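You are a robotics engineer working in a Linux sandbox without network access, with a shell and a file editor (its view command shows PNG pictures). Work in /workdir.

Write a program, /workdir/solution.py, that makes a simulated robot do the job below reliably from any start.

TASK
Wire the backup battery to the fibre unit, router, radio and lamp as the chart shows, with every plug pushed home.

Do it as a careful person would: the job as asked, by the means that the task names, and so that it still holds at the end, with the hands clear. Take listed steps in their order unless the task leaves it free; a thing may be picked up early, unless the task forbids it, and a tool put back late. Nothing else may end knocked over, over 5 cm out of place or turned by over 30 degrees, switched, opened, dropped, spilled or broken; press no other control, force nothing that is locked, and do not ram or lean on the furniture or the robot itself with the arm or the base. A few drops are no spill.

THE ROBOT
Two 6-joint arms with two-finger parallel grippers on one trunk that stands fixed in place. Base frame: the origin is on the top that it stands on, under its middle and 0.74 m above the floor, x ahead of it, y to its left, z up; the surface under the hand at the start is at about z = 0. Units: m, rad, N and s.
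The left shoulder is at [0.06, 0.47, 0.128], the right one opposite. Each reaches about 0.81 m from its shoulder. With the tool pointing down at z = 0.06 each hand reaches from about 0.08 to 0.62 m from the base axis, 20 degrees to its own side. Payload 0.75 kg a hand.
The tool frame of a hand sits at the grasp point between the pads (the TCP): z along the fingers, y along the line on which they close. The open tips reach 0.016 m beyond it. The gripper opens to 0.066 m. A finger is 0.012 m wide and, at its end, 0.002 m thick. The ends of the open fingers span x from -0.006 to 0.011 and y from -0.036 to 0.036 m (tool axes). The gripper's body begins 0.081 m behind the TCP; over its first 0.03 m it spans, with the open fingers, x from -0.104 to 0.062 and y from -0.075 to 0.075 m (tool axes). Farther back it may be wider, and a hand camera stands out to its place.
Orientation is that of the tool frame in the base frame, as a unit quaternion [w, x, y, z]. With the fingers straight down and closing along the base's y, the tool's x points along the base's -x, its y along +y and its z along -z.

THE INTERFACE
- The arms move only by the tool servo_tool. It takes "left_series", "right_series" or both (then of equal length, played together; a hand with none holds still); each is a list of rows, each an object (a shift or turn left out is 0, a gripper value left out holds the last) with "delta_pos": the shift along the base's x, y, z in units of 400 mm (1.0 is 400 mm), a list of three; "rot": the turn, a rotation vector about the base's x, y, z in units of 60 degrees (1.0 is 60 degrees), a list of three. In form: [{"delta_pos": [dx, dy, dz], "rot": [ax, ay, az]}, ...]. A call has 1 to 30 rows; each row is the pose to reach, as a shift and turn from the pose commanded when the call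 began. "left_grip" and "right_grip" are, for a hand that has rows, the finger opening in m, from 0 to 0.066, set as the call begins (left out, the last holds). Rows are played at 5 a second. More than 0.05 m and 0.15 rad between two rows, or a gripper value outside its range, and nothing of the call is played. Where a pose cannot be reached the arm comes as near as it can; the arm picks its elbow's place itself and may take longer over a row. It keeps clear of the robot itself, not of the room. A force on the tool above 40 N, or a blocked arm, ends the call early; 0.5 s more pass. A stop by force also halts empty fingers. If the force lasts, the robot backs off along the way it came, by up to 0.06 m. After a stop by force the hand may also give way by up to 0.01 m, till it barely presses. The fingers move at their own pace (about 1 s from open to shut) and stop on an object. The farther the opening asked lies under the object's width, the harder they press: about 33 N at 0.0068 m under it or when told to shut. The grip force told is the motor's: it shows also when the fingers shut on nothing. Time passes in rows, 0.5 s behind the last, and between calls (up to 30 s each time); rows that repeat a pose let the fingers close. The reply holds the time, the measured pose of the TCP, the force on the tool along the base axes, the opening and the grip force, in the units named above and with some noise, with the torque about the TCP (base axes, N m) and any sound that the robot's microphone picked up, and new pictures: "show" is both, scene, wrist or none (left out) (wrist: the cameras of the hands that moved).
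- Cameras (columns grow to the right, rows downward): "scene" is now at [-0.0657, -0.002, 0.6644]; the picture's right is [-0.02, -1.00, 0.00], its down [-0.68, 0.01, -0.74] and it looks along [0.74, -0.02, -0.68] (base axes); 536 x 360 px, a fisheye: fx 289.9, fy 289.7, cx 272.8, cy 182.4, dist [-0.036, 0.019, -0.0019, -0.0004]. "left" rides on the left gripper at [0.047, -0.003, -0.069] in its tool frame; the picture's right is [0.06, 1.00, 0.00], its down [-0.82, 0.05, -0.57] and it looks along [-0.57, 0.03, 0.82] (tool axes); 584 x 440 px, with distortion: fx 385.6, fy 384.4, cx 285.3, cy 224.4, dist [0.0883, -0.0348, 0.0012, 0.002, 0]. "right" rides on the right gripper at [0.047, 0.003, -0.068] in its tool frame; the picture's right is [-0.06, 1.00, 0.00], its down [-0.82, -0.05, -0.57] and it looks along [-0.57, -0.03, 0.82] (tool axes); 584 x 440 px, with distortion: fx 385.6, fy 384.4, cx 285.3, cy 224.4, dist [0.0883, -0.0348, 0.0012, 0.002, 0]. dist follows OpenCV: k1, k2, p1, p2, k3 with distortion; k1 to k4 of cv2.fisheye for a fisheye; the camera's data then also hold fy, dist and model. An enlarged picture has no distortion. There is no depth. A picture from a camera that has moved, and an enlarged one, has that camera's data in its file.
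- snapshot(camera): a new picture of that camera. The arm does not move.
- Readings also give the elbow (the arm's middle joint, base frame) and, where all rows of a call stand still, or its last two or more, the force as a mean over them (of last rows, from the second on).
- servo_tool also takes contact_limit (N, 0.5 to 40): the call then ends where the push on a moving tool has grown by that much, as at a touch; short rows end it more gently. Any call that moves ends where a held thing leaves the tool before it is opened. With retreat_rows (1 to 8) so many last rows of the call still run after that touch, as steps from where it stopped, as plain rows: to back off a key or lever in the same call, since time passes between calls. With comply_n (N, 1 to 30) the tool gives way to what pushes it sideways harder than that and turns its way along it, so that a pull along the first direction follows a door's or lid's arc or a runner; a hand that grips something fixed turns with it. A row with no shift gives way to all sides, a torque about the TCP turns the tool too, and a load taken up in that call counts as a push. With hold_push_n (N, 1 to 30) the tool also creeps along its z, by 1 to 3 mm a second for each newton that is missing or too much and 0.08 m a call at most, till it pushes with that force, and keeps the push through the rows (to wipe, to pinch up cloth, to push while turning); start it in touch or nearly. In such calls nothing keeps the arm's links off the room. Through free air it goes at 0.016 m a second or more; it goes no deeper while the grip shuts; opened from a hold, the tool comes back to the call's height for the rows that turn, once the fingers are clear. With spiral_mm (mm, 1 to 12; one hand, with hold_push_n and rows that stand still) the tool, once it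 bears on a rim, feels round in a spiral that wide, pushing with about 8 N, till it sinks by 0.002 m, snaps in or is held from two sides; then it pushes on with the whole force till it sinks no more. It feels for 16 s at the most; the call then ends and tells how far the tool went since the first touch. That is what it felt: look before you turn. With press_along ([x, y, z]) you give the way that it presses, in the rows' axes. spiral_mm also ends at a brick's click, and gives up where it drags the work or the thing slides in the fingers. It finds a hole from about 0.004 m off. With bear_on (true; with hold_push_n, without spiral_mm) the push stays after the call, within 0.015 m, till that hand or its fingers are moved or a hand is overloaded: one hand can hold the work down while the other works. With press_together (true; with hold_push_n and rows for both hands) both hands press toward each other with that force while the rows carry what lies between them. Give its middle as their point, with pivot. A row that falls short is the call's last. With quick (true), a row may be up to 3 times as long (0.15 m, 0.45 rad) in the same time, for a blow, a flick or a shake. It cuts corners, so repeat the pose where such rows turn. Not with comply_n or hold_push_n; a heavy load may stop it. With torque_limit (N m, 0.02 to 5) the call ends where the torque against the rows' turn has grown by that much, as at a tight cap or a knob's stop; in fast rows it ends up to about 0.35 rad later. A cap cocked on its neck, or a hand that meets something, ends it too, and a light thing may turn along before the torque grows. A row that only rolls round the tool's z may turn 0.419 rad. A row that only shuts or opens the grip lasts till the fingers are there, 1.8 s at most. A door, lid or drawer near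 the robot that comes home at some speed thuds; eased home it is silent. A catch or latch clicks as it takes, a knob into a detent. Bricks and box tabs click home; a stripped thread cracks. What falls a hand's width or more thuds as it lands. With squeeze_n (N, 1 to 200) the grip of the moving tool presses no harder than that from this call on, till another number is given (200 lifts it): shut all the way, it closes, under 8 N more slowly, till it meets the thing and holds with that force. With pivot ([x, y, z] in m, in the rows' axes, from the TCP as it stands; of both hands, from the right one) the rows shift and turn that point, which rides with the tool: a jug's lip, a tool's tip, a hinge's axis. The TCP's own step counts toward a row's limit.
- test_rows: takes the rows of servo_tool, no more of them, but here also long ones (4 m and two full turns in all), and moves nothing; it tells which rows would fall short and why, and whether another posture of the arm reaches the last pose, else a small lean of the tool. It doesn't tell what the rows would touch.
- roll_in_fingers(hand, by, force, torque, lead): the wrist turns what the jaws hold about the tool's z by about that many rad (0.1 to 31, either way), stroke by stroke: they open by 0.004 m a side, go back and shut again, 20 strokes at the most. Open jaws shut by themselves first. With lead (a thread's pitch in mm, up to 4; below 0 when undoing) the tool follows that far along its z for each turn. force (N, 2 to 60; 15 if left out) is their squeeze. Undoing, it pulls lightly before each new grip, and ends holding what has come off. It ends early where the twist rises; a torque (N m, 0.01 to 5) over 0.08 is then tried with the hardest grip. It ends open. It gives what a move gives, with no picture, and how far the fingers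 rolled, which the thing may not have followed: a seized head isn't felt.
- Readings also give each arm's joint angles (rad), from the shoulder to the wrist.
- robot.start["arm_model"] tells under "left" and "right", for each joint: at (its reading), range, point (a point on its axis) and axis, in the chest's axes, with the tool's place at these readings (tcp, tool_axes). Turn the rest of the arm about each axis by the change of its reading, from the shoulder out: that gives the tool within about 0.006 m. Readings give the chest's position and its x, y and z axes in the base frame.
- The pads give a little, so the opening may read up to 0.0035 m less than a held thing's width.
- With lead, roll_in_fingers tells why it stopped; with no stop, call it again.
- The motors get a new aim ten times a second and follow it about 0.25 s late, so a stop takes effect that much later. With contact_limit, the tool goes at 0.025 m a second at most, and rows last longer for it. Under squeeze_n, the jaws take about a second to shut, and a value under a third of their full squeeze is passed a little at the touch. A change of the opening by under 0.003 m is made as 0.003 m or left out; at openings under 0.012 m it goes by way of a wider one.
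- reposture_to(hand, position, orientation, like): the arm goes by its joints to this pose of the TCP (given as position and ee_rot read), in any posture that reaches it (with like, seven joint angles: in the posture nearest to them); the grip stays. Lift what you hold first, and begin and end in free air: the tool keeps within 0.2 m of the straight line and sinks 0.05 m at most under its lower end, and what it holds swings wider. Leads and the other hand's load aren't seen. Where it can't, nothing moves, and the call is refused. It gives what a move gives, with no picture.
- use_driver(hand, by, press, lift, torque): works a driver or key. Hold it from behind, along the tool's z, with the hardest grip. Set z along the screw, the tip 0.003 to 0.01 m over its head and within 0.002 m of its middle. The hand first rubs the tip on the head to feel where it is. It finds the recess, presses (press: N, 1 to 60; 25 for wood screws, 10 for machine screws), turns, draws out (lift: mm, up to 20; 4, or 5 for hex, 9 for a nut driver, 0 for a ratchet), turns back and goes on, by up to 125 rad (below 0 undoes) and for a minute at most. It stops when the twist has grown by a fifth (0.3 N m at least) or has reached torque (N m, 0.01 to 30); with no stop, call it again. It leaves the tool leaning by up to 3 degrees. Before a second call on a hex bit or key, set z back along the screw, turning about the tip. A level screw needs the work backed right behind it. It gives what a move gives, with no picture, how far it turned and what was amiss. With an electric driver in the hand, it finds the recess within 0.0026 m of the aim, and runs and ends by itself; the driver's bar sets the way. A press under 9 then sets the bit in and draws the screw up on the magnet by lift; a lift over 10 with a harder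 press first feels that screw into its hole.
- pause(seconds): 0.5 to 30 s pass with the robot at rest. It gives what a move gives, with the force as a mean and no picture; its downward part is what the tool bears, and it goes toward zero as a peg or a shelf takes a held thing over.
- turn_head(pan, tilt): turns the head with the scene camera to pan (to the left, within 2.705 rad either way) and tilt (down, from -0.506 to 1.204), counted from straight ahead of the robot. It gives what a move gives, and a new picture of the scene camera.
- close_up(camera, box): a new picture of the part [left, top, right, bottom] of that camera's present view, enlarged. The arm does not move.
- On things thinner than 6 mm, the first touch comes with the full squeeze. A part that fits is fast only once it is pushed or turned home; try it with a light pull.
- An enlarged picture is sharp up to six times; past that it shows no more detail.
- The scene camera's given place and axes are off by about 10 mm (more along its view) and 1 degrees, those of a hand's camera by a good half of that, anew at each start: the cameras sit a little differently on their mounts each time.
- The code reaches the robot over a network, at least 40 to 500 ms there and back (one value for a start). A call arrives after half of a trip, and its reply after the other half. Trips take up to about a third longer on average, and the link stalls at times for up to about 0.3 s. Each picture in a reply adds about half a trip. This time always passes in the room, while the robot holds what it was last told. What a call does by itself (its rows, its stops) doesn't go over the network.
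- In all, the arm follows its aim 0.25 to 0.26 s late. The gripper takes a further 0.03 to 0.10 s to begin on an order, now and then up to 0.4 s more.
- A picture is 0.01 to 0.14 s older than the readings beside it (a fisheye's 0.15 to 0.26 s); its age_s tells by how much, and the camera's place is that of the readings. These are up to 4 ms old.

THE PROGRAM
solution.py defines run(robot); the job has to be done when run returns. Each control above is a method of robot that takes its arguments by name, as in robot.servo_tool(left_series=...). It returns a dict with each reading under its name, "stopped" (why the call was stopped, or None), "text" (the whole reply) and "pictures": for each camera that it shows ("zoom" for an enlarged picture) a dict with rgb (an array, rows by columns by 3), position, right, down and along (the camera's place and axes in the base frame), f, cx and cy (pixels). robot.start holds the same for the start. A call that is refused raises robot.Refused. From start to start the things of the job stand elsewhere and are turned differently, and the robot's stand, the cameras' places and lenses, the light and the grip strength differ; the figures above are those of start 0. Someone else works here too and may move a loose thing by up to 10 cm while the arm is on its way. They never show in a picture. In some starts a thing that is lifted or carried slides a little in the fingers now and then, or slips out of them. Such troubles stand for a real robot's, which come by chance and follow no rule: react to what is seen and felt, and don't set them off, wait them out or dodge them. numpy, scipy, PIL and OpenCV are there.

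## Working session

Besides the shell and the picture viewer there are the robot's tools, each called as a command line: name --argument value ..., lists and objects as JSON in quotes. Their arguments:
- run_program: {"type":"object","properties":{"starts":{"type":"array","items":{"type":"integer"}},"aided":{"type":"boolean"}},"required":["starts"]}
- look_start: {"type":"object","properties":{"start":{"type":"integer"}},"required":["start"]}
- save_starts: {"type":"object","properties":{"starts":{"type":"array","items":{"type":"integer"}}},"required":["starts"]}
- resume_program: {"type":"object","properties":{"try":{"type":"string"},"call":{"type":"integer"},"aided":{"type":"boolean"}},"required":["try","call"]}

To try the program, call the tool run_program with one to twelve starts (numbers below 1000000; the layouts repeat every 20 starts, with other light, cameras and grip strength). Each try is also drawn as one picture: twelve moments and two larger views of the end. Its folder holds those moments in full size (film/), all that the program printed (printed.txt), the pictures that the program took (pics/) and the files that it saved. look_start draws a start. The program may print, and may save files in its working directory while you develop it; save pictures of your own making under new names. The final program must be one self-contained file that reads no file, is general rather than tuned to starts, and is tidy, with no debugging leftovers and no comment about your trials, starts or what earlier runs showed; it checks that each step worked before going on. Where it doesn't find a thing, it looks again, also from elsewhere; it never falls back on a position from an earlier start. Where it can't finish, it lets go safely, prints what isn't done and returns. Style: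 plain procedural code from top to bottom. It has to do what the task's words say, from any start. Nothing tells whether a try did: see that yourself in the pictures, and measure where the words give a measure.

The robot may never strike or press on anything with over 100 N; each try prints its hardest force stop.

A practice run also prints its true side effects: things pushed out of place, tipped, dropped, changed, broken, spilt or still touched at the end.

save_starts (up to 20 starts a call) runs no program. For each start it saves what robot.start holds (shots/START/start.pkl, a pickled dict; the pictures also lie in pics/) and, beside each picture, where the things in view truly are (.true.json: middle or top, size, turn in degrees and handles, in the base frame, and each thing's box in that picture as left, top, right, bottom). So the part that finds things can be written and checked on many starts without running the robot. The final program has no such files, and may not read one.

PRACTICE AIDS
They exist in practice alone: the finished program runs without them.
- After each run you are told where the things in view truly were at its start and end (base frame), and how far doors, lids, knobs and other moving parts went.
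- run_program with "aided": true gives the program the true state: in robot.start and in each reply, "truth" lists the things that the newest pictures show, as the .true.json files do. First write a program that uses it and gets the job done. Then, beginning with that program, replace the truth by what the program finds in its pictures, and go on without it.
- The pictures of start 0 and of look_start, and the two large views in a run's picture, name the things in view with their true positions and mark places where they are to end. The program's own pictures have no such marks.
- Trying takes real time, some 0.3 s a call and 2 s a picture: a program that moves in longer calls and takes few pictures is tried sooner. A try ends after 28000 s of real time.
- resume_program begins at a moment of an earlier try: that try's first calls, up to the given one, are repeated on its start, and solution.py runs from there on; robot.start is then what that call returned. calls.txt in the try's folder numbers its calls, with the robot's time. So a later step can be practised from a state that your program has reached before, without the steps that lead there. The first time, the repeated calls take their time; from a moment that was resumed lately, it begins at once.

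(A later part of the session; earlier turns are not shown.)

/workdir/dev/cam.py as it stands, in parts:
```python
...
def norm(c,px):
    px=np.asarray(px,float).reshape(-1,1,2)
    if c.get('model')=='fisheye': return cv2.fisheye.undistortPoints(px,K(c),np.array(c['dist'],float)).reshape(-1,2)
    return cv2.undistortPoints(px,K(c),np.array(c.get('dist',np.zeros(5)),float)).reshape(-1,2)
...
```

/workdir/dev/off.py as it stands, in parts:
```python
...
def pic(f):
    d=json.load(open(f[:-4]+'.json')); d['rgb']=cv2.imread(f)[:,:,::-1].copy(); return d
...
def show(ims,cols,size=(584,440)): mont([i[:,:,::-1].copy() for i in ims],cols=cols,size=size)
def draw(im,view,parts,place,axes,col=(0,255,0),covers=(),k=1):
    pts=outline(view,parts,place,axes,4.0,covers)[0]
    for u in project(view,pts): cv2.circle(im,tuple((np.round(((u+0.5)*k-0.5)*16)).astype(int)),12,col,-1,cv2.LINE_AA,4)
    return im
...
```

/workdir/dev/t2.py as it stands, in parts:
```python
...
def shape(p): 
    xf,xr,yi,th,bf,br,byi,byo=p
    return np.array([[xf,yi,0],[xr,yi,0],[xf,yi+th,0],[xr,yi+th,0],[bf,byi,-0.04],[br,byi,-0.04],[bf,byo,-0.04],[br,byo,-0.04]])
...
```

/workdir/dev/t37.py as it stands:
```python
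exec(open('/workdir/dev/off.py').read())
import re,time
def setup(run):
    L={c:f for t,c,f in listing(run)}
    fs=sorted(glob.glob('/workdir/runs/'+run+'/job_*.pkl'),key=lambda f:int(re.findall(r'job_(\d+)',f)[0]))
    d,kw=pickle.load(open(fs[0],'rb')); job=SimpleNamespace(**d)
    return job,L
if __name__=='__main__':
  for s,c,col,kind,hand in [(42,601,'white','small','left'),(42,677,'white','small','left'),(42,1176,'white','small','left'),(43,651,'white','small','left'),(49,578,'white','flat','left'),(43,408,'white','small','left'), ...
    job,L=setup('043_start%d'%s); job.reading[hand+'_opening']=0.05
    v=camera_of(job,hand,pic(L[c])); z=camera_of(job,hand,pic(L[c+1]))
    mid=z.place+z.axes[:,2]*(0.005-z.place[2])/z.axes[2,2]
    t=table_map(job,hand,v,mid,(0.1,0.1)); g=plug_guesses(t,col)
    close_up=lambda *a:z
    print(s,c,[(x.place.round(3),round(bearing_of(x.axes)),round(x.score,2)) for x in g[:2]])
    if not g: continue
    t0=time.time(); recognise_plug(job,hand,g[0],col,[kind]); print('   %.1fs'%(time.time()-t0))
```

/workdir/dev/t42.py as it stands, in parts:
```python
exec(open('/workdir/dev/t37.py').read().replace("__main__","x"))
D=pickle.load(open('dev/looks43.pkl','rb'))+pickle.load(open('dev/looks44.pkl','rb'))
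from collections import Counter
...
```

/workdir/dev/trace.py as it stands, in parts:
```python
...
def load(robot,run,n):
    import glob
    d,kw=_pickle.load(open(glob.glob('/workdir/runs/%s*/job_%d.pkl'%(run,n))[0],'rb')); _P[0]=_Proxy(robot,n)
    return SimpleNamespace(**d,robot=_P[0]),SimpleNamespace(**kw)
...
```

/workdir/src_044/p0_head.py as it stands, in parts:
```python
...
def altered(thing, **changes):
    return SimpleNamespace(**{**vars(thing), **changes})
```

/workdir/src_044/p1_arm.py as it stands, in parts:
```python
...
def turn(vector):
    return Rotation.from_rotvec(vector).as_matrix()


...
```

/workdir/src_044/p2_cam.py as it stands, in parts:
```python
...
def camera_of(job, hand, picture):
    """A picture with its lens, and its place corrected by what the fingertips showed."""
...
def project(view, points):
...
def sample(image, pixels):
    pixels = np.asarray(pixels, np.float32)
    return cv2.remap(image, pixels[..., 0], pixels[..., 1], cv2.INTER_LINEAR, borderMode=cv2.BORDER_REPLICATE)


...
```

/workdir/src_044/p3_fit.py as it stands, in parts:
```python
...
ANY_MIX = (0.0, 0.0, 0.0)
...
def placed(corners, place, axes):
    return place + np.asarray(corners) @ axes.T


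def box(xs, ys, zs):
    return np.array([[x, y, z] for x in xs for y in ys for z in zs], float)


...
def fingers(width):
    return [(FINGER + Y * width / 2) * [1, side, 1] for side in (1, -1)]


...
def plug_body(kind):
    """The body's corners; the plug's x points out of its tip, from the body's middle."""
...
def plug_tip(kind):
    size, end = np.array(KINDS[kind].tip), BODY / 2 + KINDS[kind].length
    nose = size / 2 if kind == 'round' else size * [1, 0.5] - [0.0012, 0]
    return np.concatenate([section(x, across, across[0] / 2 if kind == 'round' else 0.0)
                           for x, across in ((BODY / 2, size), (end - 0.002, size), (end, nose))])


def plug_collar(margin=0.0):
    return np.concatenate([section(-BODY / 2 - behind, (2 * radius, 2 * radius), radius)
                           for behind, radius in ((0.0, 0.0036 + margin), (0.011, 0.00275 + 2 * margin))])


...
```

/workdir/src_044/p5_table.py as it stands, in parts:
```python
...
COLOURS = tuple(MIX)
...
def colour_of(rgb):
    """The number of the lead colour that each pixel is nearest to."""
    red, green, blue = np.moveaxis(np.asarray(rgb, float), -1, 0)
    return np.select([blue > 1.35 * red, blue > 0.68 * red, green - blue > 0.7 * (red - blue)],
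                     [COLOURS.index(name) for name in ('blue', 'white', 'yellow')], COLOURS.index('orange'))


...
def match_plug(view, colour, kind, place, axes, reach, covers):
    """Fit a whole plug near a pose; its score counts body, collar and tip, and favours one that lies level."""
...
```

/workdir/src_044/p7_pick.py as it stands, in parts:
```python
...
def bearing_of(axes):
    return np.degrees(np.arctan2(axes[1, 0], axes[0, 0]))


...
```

```bash
cd /workdir && cat > dev/t43.py <<'EOF'
# all hypotheses for every look
exec(open('/workdir/dev/t37.py').read().replace("__main__","x"))
cv2.setNumThreads(1)
D=pickle.load(open('dev/looks43.pkl','rb'))+pickle.load(open('dev/looks44.pkl','rb'))
TILTS=(0*X,np.pi/2*X,0.52*X,-0.52*X,1.05*X,-1.05*X,0.35*Y,-0.35*Y)
k=int(sys.argv[1]); J={}; out={}
for i,d in list(enumerate(D))[k::2]:
    if d['run'] not in J: J[d['run']]=setup(d['run'])[0]
    job=J[d['run']]; w=0.066 if d['typ']=='far' else 0.05
    z=camera_of(job,d['hand'],pic(d['file'])); covers=[placed(c,*z.tool) for c in fingers(w)]
    fits=[]
    for rev in (0,180):
        for ti,vec in enumerate(TILTS):
            for kind in d['kinds']:
                if kind=='round' and vec[0]: continue
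                f=match_plug(z,d['col'],kind,d['guess'].place,turn(Z*np.radians(bearing_of(d['guess'].axes)+rev))@turn(vec),d['reach'],covers)
                f.rev,f.ti,f.span=rev,ti,np.linalg.norm(d['guess'].place-z.place)
                f.line=sample(z.smooth,project(z,placed(box(np.arange(-0.030,0.0301,0.001),[0.],[0.]),f.place,f.axes))[None])[0].astype(np.uint8)
                f.body=sample(z.smooth,project(z,placed(box(np.linspace(-0.012, 0.012, 9), np.linspace(-0.005, 0.005, 7), (-0.002, 0.002)),f.place,f.axes))[None])[0].astype(np.uint8)
                f.wood=np.median(z.rgb[::8,::8],axis=(0,1))
                fits.append(f)
    out[i]=fits
pickle.dump(out,open('dev/fits%d.pkl'%k,'wb'))
EOF
export OMP_NUM_THREADS=1 OPENBLAS_NUM_THREADS=1; time (python3 dev/t43.py 0 & python3 dev/t43.py 1; wait)
```

```text
Still running in the background as job /tmp/bash_jobs.1000/537bd15ae106 (pid 14771).
```

```bash
cd /workdir && cat /tmp/bash_jobs.1000/537bd15ae106/stderr; cat > dev/t44.py <<'EOF'
exec(open('/workdir/dev/t37.py').read().replace("__main__","x"))
D=pickle.load(open('dev/looks43.pkl','rb'))+pickle.load(open('dev/looks44.pkl','rb'))
F={**pickle.load(open('dev/fits0.pkl','rb')),**pickle.load(open('dev/fits1.pkl','rb'))}
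from collections import Counter
def pen(d,f): return 15*max(0,abs(f.place[2]-d['guess'].place[2]-0.003)-0.004-0.04*f.span)
def view_fits(pairs,cols=6,size=(280,210)):
    ims=[]
    for i,f in pairs:
        d=D[i]; job=setup(d['run'])[0]; z=camera_of(job,d['hand'],pic(d['file'])); im=z.rgb.copy()
        draw(im,z,[(plug_body(f.kind),ANY_MIX),(plug_collar(),ANY_MIX),(plug_tip(f.kind),ANY_MIX)],f.place,f.axes)
        cv2.putText(im,'%d %s c%d %s %.2f %.2f'%(i,d['run'][-2:],d['c'],d['col'][0],f.score,f.share),(3,28),0,0.9,(255,255,0),2); ims.append(im)
    show(ims,cols,size)
if __name__=='__main__':
    M=[]
    for i,d in enumerate(D):
        b=max(F[i],key=lambda f:f.score-pen(d,f)); o=max([f for f in F[i] if f.axes[:,0]@b.axes[:,0]<0],key=lambda f:f.score-pen(d,f))
        M.append((b.score-pen(d,b)-o.score+pen(d,o),i,b))
    m=np.array([x[0] for x in M]); print(np.histogram(m,[0,.05,.1,.2,.3,.4,.6,2]))
    print(np.histogram([x[2].score for x in M],[0,.6,.8,.9,1,1.1,1.2,1.3,1.42,2]))
    print(Counter((x[2].ti,x[2].rev) for x in M))
    low=[x for x in sorted(M,key=lambda x:x[0]) if x[2].score>0.85][:36]
    print([round(x[0],2) for x in low]); view_fits([x[1:] for x in low])
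EOF
python3 dev/t44.py
```

```text
real	19m17.906s
user	36m52.258s
sys	0m5.760s
(array([ 65,  92, 217, 221, 234, 460, 149]), array([0.  , 0.05, 0.1 , 0.2 , 0.3 , 0.4 , 0.6 , 2.  ]))
(array([ 22,  13,  11,  31,  32,  94, 362, 143, 730]), array([0.  , 0.6 , 0.8 , 0.9 , 1.  , 1.1 , 1.2 , 1.3 , 1.42, 2.  ]))
Counter({(0, 0): 431, (6, 0): 374, (7, 0): 300, (2, 0): 87, (3, 0): 73, (5, 0): 40, (4, 0): 36, (0, 180): 31, (1, 0): 21, (7, 180): 19, (6, 180): 18, (3, 180): 4, (1, 180): 2, (5, 180): 1, (2, 180): 1})
[np.float64(0.0), np.float64(0.0), np.float64(0.0), np.float64(0.0), np.float64(0.0), np.float64(0.0), np.float64(0.01), np.float64(0.01), np.float64(0.01), np.float64(0.01), np.float64(0.01), np.float64(0.01), np.float64(0.01), np.float64(0.01), np.float64(0.01), np.float64(0.01), np.float64(0.01), np.float64(0.02), np.float64(0.02), np.float64(0.02), np.float64(0.02), np.float64(0.02), np.float64(0.02), np.float64(0.02), np.float64(0.02), np.float64(0.02), np.float64(0.02), np.float64(0.02), np.float64(0.02), np.float64(0.02), np.float64(0.02), np.float64(0.03), np.float64(0.03), np.float64(0.03), np.float64(0.03), np.float64(0.03)]
```

View /workdir/view/m.png

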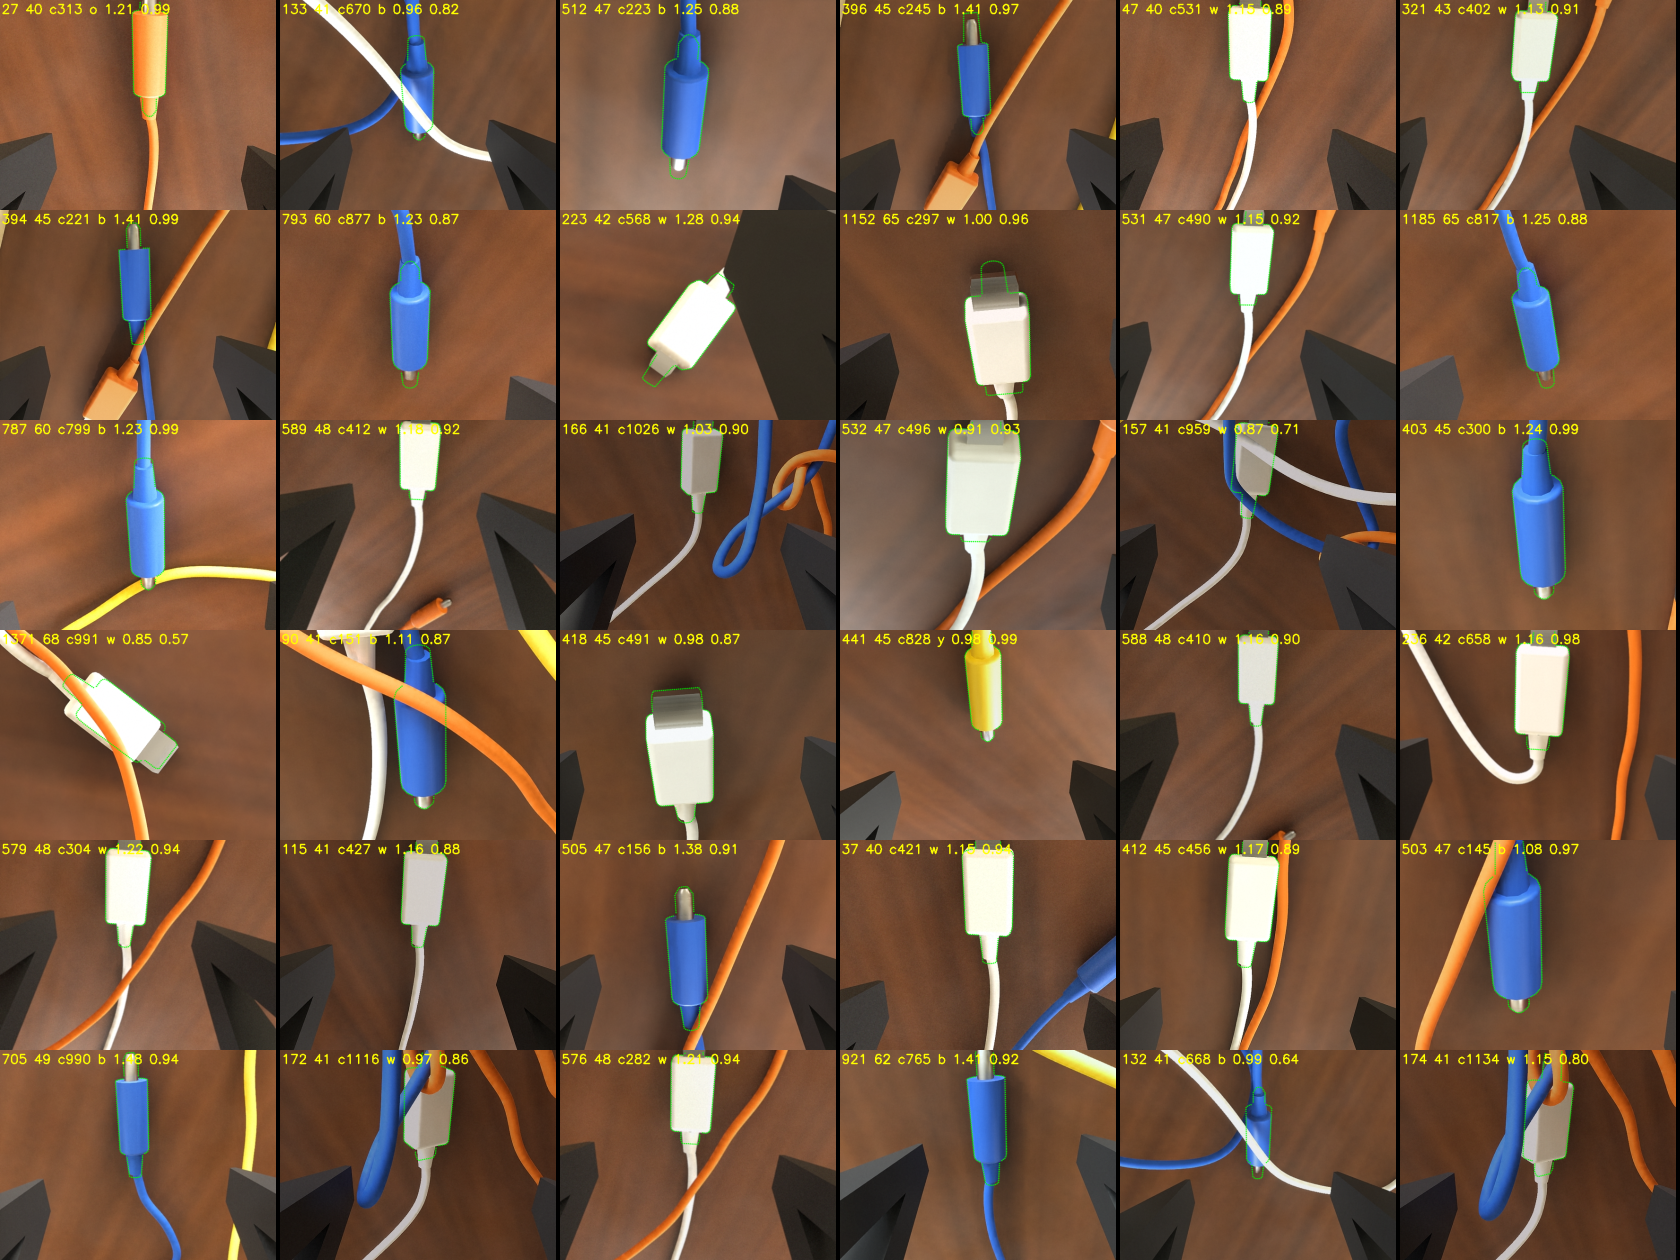

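```bash
cd /workdir && cat > dev/t45.py <<'EOF'
exec(open('/workdir/dev/t44.py').read().replace("'__main__'","'x'"))
J={}; out={}
for i,d in enumerate(D):
    if d['run'] not in J: J[d['run']]=setup(d['run'])[0]
    z=camera_of(J[d['run']],d['hand'],pic(d['file']))
    fw=[f for f in F[i] if f.rev==0]
    b=max(fw,key=lambda f:f.score-pen(d,f))
    pts=np.array([[[x,y,0] for y in np.arange(-0.008,0.0081,0.001)] for x in np.arange(-0.036,0.0361,0.001)])
    px=project(z,placed(pts,b.place,b.axes))
    out[i]=(b,sample(z.smooth,px),np.all((px>0)&(px<np.array(z.rgb.shape[1::-1])),-1))
pickle.dump(out,open('dev/strips.pkl','wb'))
EOF
python3 dev/t45.py; cat > dev/t46.py <<'EOF'
exec(open('/workdir/dev/t44.py').read().replace("'__main__'","'x'"))
S=pickle.load(open('dev/strips.pkl','rb'))
for col in COLOURS:
    R=[]
    for i,(b,st,ok) in S.items():
        if D[i]['col']==col and b.share>0.9: R.append((np.mean(colour_of(b.body)==COLOURS.index(col)),i,np.median(b.body,0),b.wood))
    R.sort(key=lambda r:r[0]); print(col,len(R))
    for r in R[:7]: print('  %.2f'%r[0],r[1],D[r[1]]['run'],D[r[1]]['c'],r[2],r[3])
    B=np.array([r[2] for r in R]); print(np.percentile(B[:,2]/B[:,0],[0,2,50,98,100]),np.percentile(B[:,0],[0,2,50]))
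EOF
python3 dev/t46.py
```

```text
blue 283
  0.79 1352 044_start68 536 [ 69.  111.  192.5] [122.  76.  46.]
  0.83 187 043_start42 134 [ 58.   93.5 139. ] [115.  74.  51.]
  0.83 193 043_start42 183 [ 66. 106. 157.] [130.  84.  58.]
  0.87 189 043_start42 152 [ 61.  105.5 167.5] [120.  76.  47.]
  0.87 635 043_start49 302 [ 59.5 100.5 179. ] [121.  90.  67.]
  0.88 637 043_start49 321 [ 84. 144. 253.] [145.  99.  67.]
  0.90 789 044_start60 851 [ 86.5 141.5 247. ] [137.  88.  59.]
[2.376 2.627 3.078 3.541 3.669] [36.5  50.64 68.  ]
yellow 252
  0.52 913 044_start62 682 [254. 254. 157.] [151. 105.  71.]
  0.57 710 043_start49 1064 [254.  253.  146.5] [156. 101.  65.]
  0.59 487 043_start46 624 [254.  251.  136.5] [134.  85.  57.]
  0.59 828 044_start61 457 [254.  254.  126.5] [145.  94.  60.]
  0.59 1242 044_start66 619 [254.  254.  127.5] [143.  89.  55.]
  0.64 440 043_start45 823 [221.  223.  113.5] [118.  76.  48.]
  0.64 614 043_start49 117 [254. 254. 132.] [132.  83.  50.]
[0.182 0.202 0.323 0.514 0.618] [208.   218.02 250.5 ]
orange 342
  0.26 1022 044_start62 1523 [254. 254. 224.] [140. 102.  74.]
  0.28 866 044_start62 193 [235. 249. 200.] [128.  83.  53.]
  0.29 855 044_start62 122 [236. 249. 200.] [128.  84.  54.]
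  0.29 858 044_start62 145 [246. 254. 210.] [135.  88.  57.]
  0.29 863 044_start62 170 [243. 254. 207.] [132.  87.  56.]
  0.29 951 044_start62 1134 [231.  236.  184.5] [114.  83.  60.]
  0.29 955 044_start62 1149 [252. 254. 202.] [131.  94.  69.]
[0.122 0.161 0.307 0.831 0.882] [162.  176.1 249. ]
white 279
  0.60 1422 044_start69 652 [250. 229. 202.] [122.  78.  51.]
  0.61 1421 044_start69 649 [243. 236. 212.] [99. 64. 43.]
  0.62 1423 044_start69 654 [248.  221.  189.5] [116.  76.  50.]
  0.77 580 043_start48 323 [250.  244.  226.5] [112.  69.  44.]
  0.95 1231 044_start66 451 [185.  164.5 130. ] [123.  94.  75.]
  0.98 1230 044_start66 449 [213.5 196.5 167.5] [131.  95.  68.]
  0.99 224 043_start42 572 [254. 254. 254.] [144.  98.  71.]
[0.703 0.761 0.945 1.027 1.094] [118.   156.68 250.  ]
```

```bash
cd /workdir && cat > dev/t47.py <<'EOF'
exec(open('/workdir/dev/t44.py').read().replace("'__main__'","'x'"))
S=pickle.load(open('dev/strips.pkl','rb'))
P={}
for i,(b,st,ok) in S.items():
    if b.share>0.9: P.setdefault((D[i]['col'],D[i]['run'][-2:]),[]).append(b.body.astype(float))
for (col,run),v in sorted(P.items()):
    v=np.concatenate(v); w=v[(colour_of(v)==COLOURS.index('white'))&(v[:,1]>215)]
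    if col!='blue' and len(w)>40: print(col,run,len(w),'G/R',np.percentile(w[:,1]/w[:,0],[5,50,95]),'B/G',np.percentile(w[:,2]/w[:,1],[2,10,50,95]))
EOF
python3 dev/t47.py
```

```text
orange 40 62 G/R [0.925 0.969 1.   ] B/G [0.755 0.763 0.812 0.857]
orange 45 43 G/R [0.919 0.955 1.012] B/G [0.755 0.771 0.801 0.923]
orange 47 57 G/R [0.94  0.984 1.016] B/G [0.758 0.789 0.835 0.906]
orange 60 106 G/R [0.938 0.955 0.995] B/G [0.738 0.756 0.802 0.885]
orange 62 5021 G/R [0.955 1.021 1.051] B/G [0.734 0.769 0.785 0.855]
orange 63 80 G/R [0.952 0.986 1.023] B/G [0.758 0.762 0.798 0.865]
orange 64 53 G/R [0.935 1.    1.   ] B/G [0.766 0.773 0.835 0.99 ]
orange 65 49 G/R [0.943 1.    1.044] B/G [0.738 0.767 0.857 0.992]
orange 66 100 G/R [0.907 0.961 1.   ] B/G [0.771 0.785 0.866 1.   ]
orange 67 67 G/R [0.922 0.969 1.   ] B/G [0.715 0.721 0.774 0.863]
white 40 1761 G/R [0.945 0.996 1.004] B/G [0.874 0.9   0.932 1.   ]
white 42 3465 G/R [0.949 0.996 1.   ] B/G [0.897 0.917 0.941 1.   ]
white 43 2615 G/R [0.976 1.    1.017] B/G [0.877 0.904 0.955 1.004]
white 45 1056 G/R [0.979 1.    1.013] B/G [0.856 0.9   0.929 1.   ]
white 46 1245 G/R [0.937 0.972 1.   ] B/G [0.833 0.878 0.903 0.976]
white 47 1637 G/R [1.    1.    1.037] B/G [0.904 0.949 0.98  1.   ]
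white 48 1595 G/R [0.959 0.996 1.   ] B/G [0.88  0.921 0.936 0.984]
white 49 4847 G/R [0.972 1.    1.   ] B/G [0.867 0.887 0.976 1.   ]
white 60 585 G/R [0.969 0.987 1.   ] B/G [0.897 0.914 0.927 0.977]
white 62 1498 G/R [0.988 1.    1.063] B/G [0.902 0.937 0.996 1.004]
white 63 1199 G/R [0.983 1.009 1.026] B/G [0.905 0.916 0.948 1.009]
white 64 1644 G/R [0.931 0.988 1.   ] B/G [0.84  0.867 0.905 0.984]
white 65 1624 G/R [0.972 1.033 1.057] B/G [0.891 0.912 0.962 1.   ]
white 66 528 G/R [0.95  0.992 1.   ] B/G [0.865 0.884 0.928 1.004]
white 67 997 G/R [0.958 1.    1.   ] B/G [0.851 0.891 0.925 0.988]
white 68 989 G/R [0.962 0.988 1.   ] B/G [0.922 0.929 0.952 0.996]
white 69 1820 G/R [0.941 0.975 1.   ] B/G [0.85  0.892 0.909 0.968]
yellow 40 155 G/R [0.988 0.992 1.   ] B/G [0.688 0.71  0.823 0.938]
yellow 41 118 G/R [1.    1.    1.013] B/G [0.69  0.706 0.772 0.836]
yellow 42 94 G/R [0.962 0.967 0.971] B/G [0.709 0.729 0.812 0.884]
yellow 43 112 G/R [0.996 1.    1.   ] B/G [0.684 0.701 0.781 0.903]
yellow 45 176 G/R [1.008 1.013 1.016] B/G [0.684 0.719 0.834 0.952]
yellow 46 153 G/R [0.988 0.996 1.   ] B/G [0.69  0.749 0.857 0.922]
yellow 47 104 G/R [0.988 0.988 1.   ] B/G [0.689 0.696 0.751 0.891]
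yellow 48 58 G/R [0.98  1.    1.004] B/G [0.681 0.689 0.775 0.871]
yellow 49 414 G/R [0.996 1.    1.   ] B/G [0.693 0.715 0.797 0.925]
yellow 60 165 G/R [0.972 1.    1.   ] B/G [0.687 0.714 0.821 0.928]
yellow 61 181 G/R [0.996 1.    1.004] B/G [0.685 0.704 0.831 0.888]
yellow 62 279 G/R [1.    1.041 1.06 ] B/G [0.653 0.673 0.803 0.973]
yellow 63 152 G/R [0.987 0.992 0.996] B/G [0.69  0.712 0.795 0.922]
yellow 64 125 G/R [0.956 0.964 1.   ] B/G [0.719 0.747 0.804 0.908]
yellow 65 139 G/R [0.963 1.    1.   ] B/G [0.721 0.758 0.843 0.937]
yellow 66 220 G/R [0.975 1.    1.   ] B/G [0.694 0.713 0.795 0.87 ]
yellow 67 121 G/R [1.    1.004 1.009] B/G [0.69  0.713 0.788 0.885]
yellow 68 90 G/R [0.956 0.96  0.969] B/G [0.711 0.725 0.765 0.835]
yellow 69 133 G/R [1.    1.    1.012] B/G [0.685 0.725 0.831 0.899]
```

```bash
cd /workdir && cat > dev/t48.py <<'EOF'
exec(open('/workdir/dev/t44.py').read().replace("'__main__'","'x'"))
S=pickle.load(open('dev/strips.pkl','rb'))
def colour_of(rgb):
    red, green, blue = np.moveaxis(np.asarray(rgb, float), -1, 0)
    glare = (green > np.maximum(215, 0.93 * red)) & (blue < 0.855 * green)
    return np.select([blue > 1.35 * red, (blue > 0.68 * red)&glare, blue > 0.68 * red, green - blue > 0.7 * (red - blue)],
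                     [COLOURS.index('blue'),4,COLOURS.index('white'),COLOURS.index('yellow')], COLOURS.index('orange'))
def cue(i,k=1.27,fam=True,r0=17,r1=34):
    b,st,ok=S[i]; col=D[i]['col']; wood=b.wood+1; c=colour_of(st)
    out=np.where(c==COLOURS.index('blue'),st[...,2]>1.3*wood[2],(st/wood)[...,:2].mean(-1)>k)
    own=(c==COLOURS.index(col))
    if fam and col=='orange': own|=(c==COLOURS.index('yellow'))
    own=np.where(ok,own&out,0.5)
    x,y=np.mgrid[-36:37,-8:9]; fan=np.abs(y)<=2+0.5*np.maximum(0,np.abs(x)-24)
    line=np.where(fan,own,0).max(1); x=x[:,0]
    return line[(x<=-r0)&(x>=-r1)].mean()-line[(x>=r0)&(x<=r1)].mean()
good=[i for i in S if S[i][0].share>0.6 and D[i]['truth']]
sign={i:np.sign(np.cos(np.radians(bearing_of(S[i][0].axes)-D[i]['truth'][3]-90))) for i in good}
if __name__=='__main__':
  for kw in (dict(),dict(fam=False),dict(k=1.15),dict(r0=20),dict(r1=30),dict(r0=22,r1=32)):
    for col in COLOURS:
        c=np.array([cue(i,**kw) for i in good if D[i]['col']==col]); print(kw,col,np.histogram(c,[-1.1,-.5,-.3,-.1,.1,.3,.5,1.1])[0])
  bad=sorted([i for i in good if cue(i)<0.1],key=cue); print(len(bad),[round(float(cue(i)),2) for i in bad])
  view_fits([(i,S[i][0]) for i in bad[:48]],8,(220,165))
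EOF
python3 dev/t48.py
```

```text
{} blue [  5   0   0   0   4   3 300]
{} yellow [  3   0   1   1   1   5 248]
{} orange [  2   0   0   2   6  23 382]
{} white [  4   0   3   7  13  56 333]
{'fam': False} blue [  5   0   0   0   4   3 300]
{'fam': False} yellow [  3   0   1   1   1   5 248]
{'fam': False} orange [  2   0   0   1   3  16 393]
{'fam': False} white [  4   0   3   7  13  56 333]
{'k': 1.15} blue [  5   0   0   0   4   3 300]
{'k': 1.15} yellow [  3   0   1   1   1   5 248]
{'k': 1.15} orange [  2   1   0   5  23  74 310]
{'k': 1.15} white [  4   1   4  10  11  61 325]
{'r0': 20} blue [  5   0   0   4   2   2 299]
{'r0': 20} yellow [  3   0   1   1   1   1 252]
{'r0': 20} orange [  2   0   0   1   9  27 376]
{'r0': 20} white [  4   0   3   7   8  27 367]
{'r1': 30} blue [  5   0   0   2   3   0 302]
{'r1': 30} yellow [  3   0   1   2   0   6 247]
{'r1': 30} orange [  2   0   0   1   8  24 380]
{'r1': 30} white [  3   1   3  11  19  51 328]
{'r0': 22, 'r1': 32} blue [  5   0   4   0   3   2 298]
{'r0': 22, 'r1': 32} yellow [  3   0   1   1   1   0 253]
{'r0': 22, 'r1': 32} orange [  2   0   0   3  10  20 380]
{'r0': 22, 'r1': 32} white [  4   0   2   8   4  16 382]
28 [-1.0, -0.94, -0.89, -0.89, -0.83, -0.83, -0.83, -0.81, -0.78, -0.72, -0.67, -0.58, -0.56, -0.56, -0.19, -0.19, -0.17, -0.11, -0.03, 0.0, 0.0, 0.0, 0.0, 0.03, 0.06, 0.06, 0.08, 0.08]
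```

View /workdir/view/m.png

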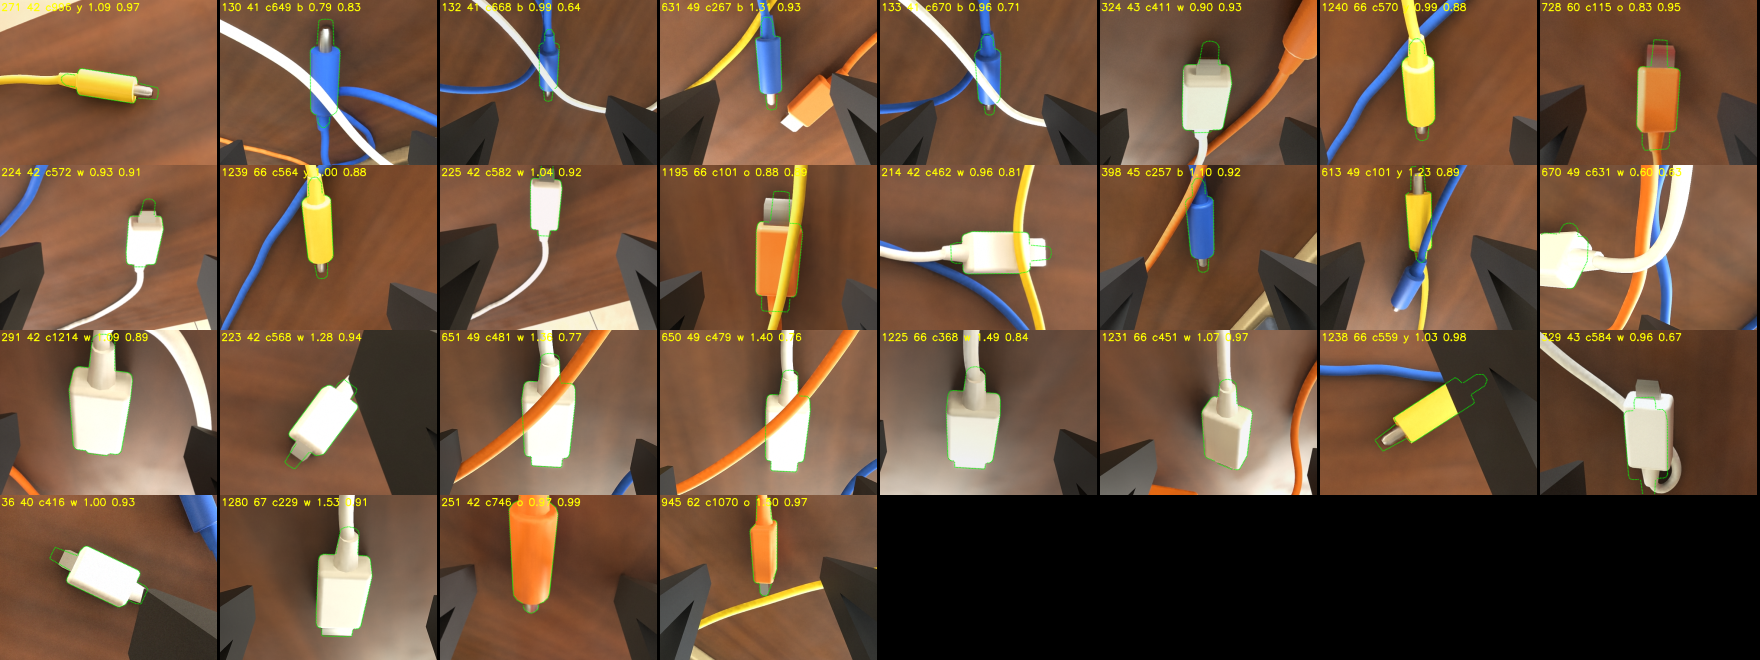

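```bash
cd /workdir && cat > dev/t49.py <<'EOF'
exec(open('/workdir/dev/t48.py').read().replace("'__main__'","'x'"))
def decide(i,order=(0,1,2,3,4,5,6,7),stop=1.42,k=15):
    d=D[i]; rev=180*(cue(i,fam=False,r0=20)<-0.35); fits=[]
    for ti in order:
        fits+=[altered(f,score=f.score-k/15*pen(d,f)) for f in F[i] if f.rev==rev and f.ti==ti]
        b=max(fits,key=lambda f:f.score)
        if b.score>stop and (ti or d['kinds']==['round']): break
    b.lead=b.score-max([f.score for f in fits if f.kind!=b.kind],default=0)
    c=colour_of(b.body); b.own=np.mean(c==COLOURS.index(d['col']))/max(0.4,np.mean(c!=4)); b.n=len(fits)
    return b
if __name__=='__main__':
    R={i:decide(i) for i in range(len(D))}
    ok=lambda b:(b.share>0.9 or (b.share>0.5 and b.score>0.85)) and b.own>0.35
    for typ in ('far','near','again','close'):
        I=[i for i in R if D[i]['typ']==typ and D[i]['truth']]
        dz=np.array([R[i].place[2]-D[i]['level']-D[i]['truth'][2][2] for i in I if ok(R[i])])*1000
        print(typ,len(I),'rejected',sum(not ok(R[i]) for i in I),'dz',np.percentile(dz,[0,1,5,50,95,99,100]),'fits',np.mean([R[i].n for i in I]))
    I=[i for i in R if D[i]['typ']=='far' and D[i]['truth'] and ok(R[i]) and len(D[i]['kinds'])>1]
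    print(Counter((D[i]['truth'][1],R[i].kind,R[i].lead>0.15) for i in I))
    bad=[i for i in R if D[i]['truth'] and not ok(R[i]) and D[i]['run'][-2:]!='41']
    print(len(bad)); view_fits([(i,R[i]) for i in bad[:48]],8,(220,165))
    print([(i,D[i]['typ'],round(R[i].own,2)) for i in bad])
EOF
python3 dev/t49.py | sed 's/np.float64//g'
```

```text
(array([ 65,  92, 217, 221, 234, 460, 149]), array([0.  , 0.05, 0.1 , 0.2 , 0.3 , 0.4 , 0.6 , 2.  ]))
(array([ 22,  13,  11,  31,  32,  94, 362, 143, 730]), array([0.  , 0.6 , 0.8 , 0.9 , 1.  , 1.1 , 1.2 , 1.3 , 1.42, 2.  ]))
Counter({(0, 0): 431, (6, 0): 374, (7, 0): 300, (2, 0): 87, (3, 0): 73, (5, 0): 40, (4, 0): 36, (0, 180): 31, (1, 0): 21, (7, 180): 19, (6, 180): 18, (3, 180): 4, (1, 180): 2, (5, 180): 1, (2, 180): 1})
[(0.0), (0.0), (0.0), (0.0), (0.0), (0.0), (0.01), (0.01), (0.01), (0.01), (0.01), (0.01), (0.01), (0.01), (0.01), (0.01), (0.01), (0.02), (0.02), (0.02), (0.02), (0.02), (0.02), (0.02), (0.02), (0.02), (0.02), (0.02), (0.02), (0.02), (0.02), (0.03), (0.03), (0.03), (0.03), (0.03)]
far 498 rejected 27 dz [-31.73  -17.507  -7.901   1.111   7.156  10.091  14.373] fits 5.186746987951807
near 509 rejected 4 dz [-13.781  -9.16   -4.73    0.369   3.343   7.526  11.997] fits 3.880157170923379
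again 36 rejected 6 dz [-1.998 -1.899 -1.654 -0.815  4.065  9.179 10.856] fits 8.0
close 390 rejected 5 dz [-19.899  -7.655  -3.171   0.511   3.641   7.525  11.36 ] fits 3.2948717948717947
Counter({('flat', 'flat', np.True_): 128, ('small', 'small', np.True_): 93, ('round', 'round', np.True_): 55, ('small', 'small', np.False_): 6, ('flat', 'flat', np.False_): 6, ('flat', 'small', np.False_): 3, ('flat', 'round', np.True_): 3, ('flat', 'round', np.False_): 2})
38
[(216, 'close', (0.89)), (240, 'again', (0.0)), (285, 'again', (1.0)), (323, 'again', (0.39)), (339, 'again', (0.98)), (348, 'close', (0.85)), (370, 'near', (0.97)), (371, 'close', (0.89)), (415, 'far', (0.84)), (656, 'far', (0.4)), (657, 'far', (0.98)), (661, 'far', (0.4)), (666, 'far', (0.42)), (670, 'near', (1.0)), (671, 'again', (1.0)), (673, 'far', (0.72)), (735, 'far', (0.3)), (736, 'far', (0.98)), (738, 'far', (0.3)), (739, 'far', (0.98)), (807, 'far', (1.0)), (859, 'far', (1.0)), (862, 'again', (0.66)), (876, 'close', (1.0)), (1022, 'near', (0.31)), (1362, 'far', (0.83)), (1363, 'far', (0.83)), (1364, 'far', (0.75)), (1365, 'far', (0.9)), (1367, 'far', (0.77)), (1368, 'far', (0.79)), (1369, 'far', (0.83)), (1370, 'far', (0.76)), (1371, 'far', (0.83)), (1372, 'far', (0.8)), (1373, 'far', (0.77)), (1388, 'far', (1.0)), (1392, 'far', (0.73))]
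```

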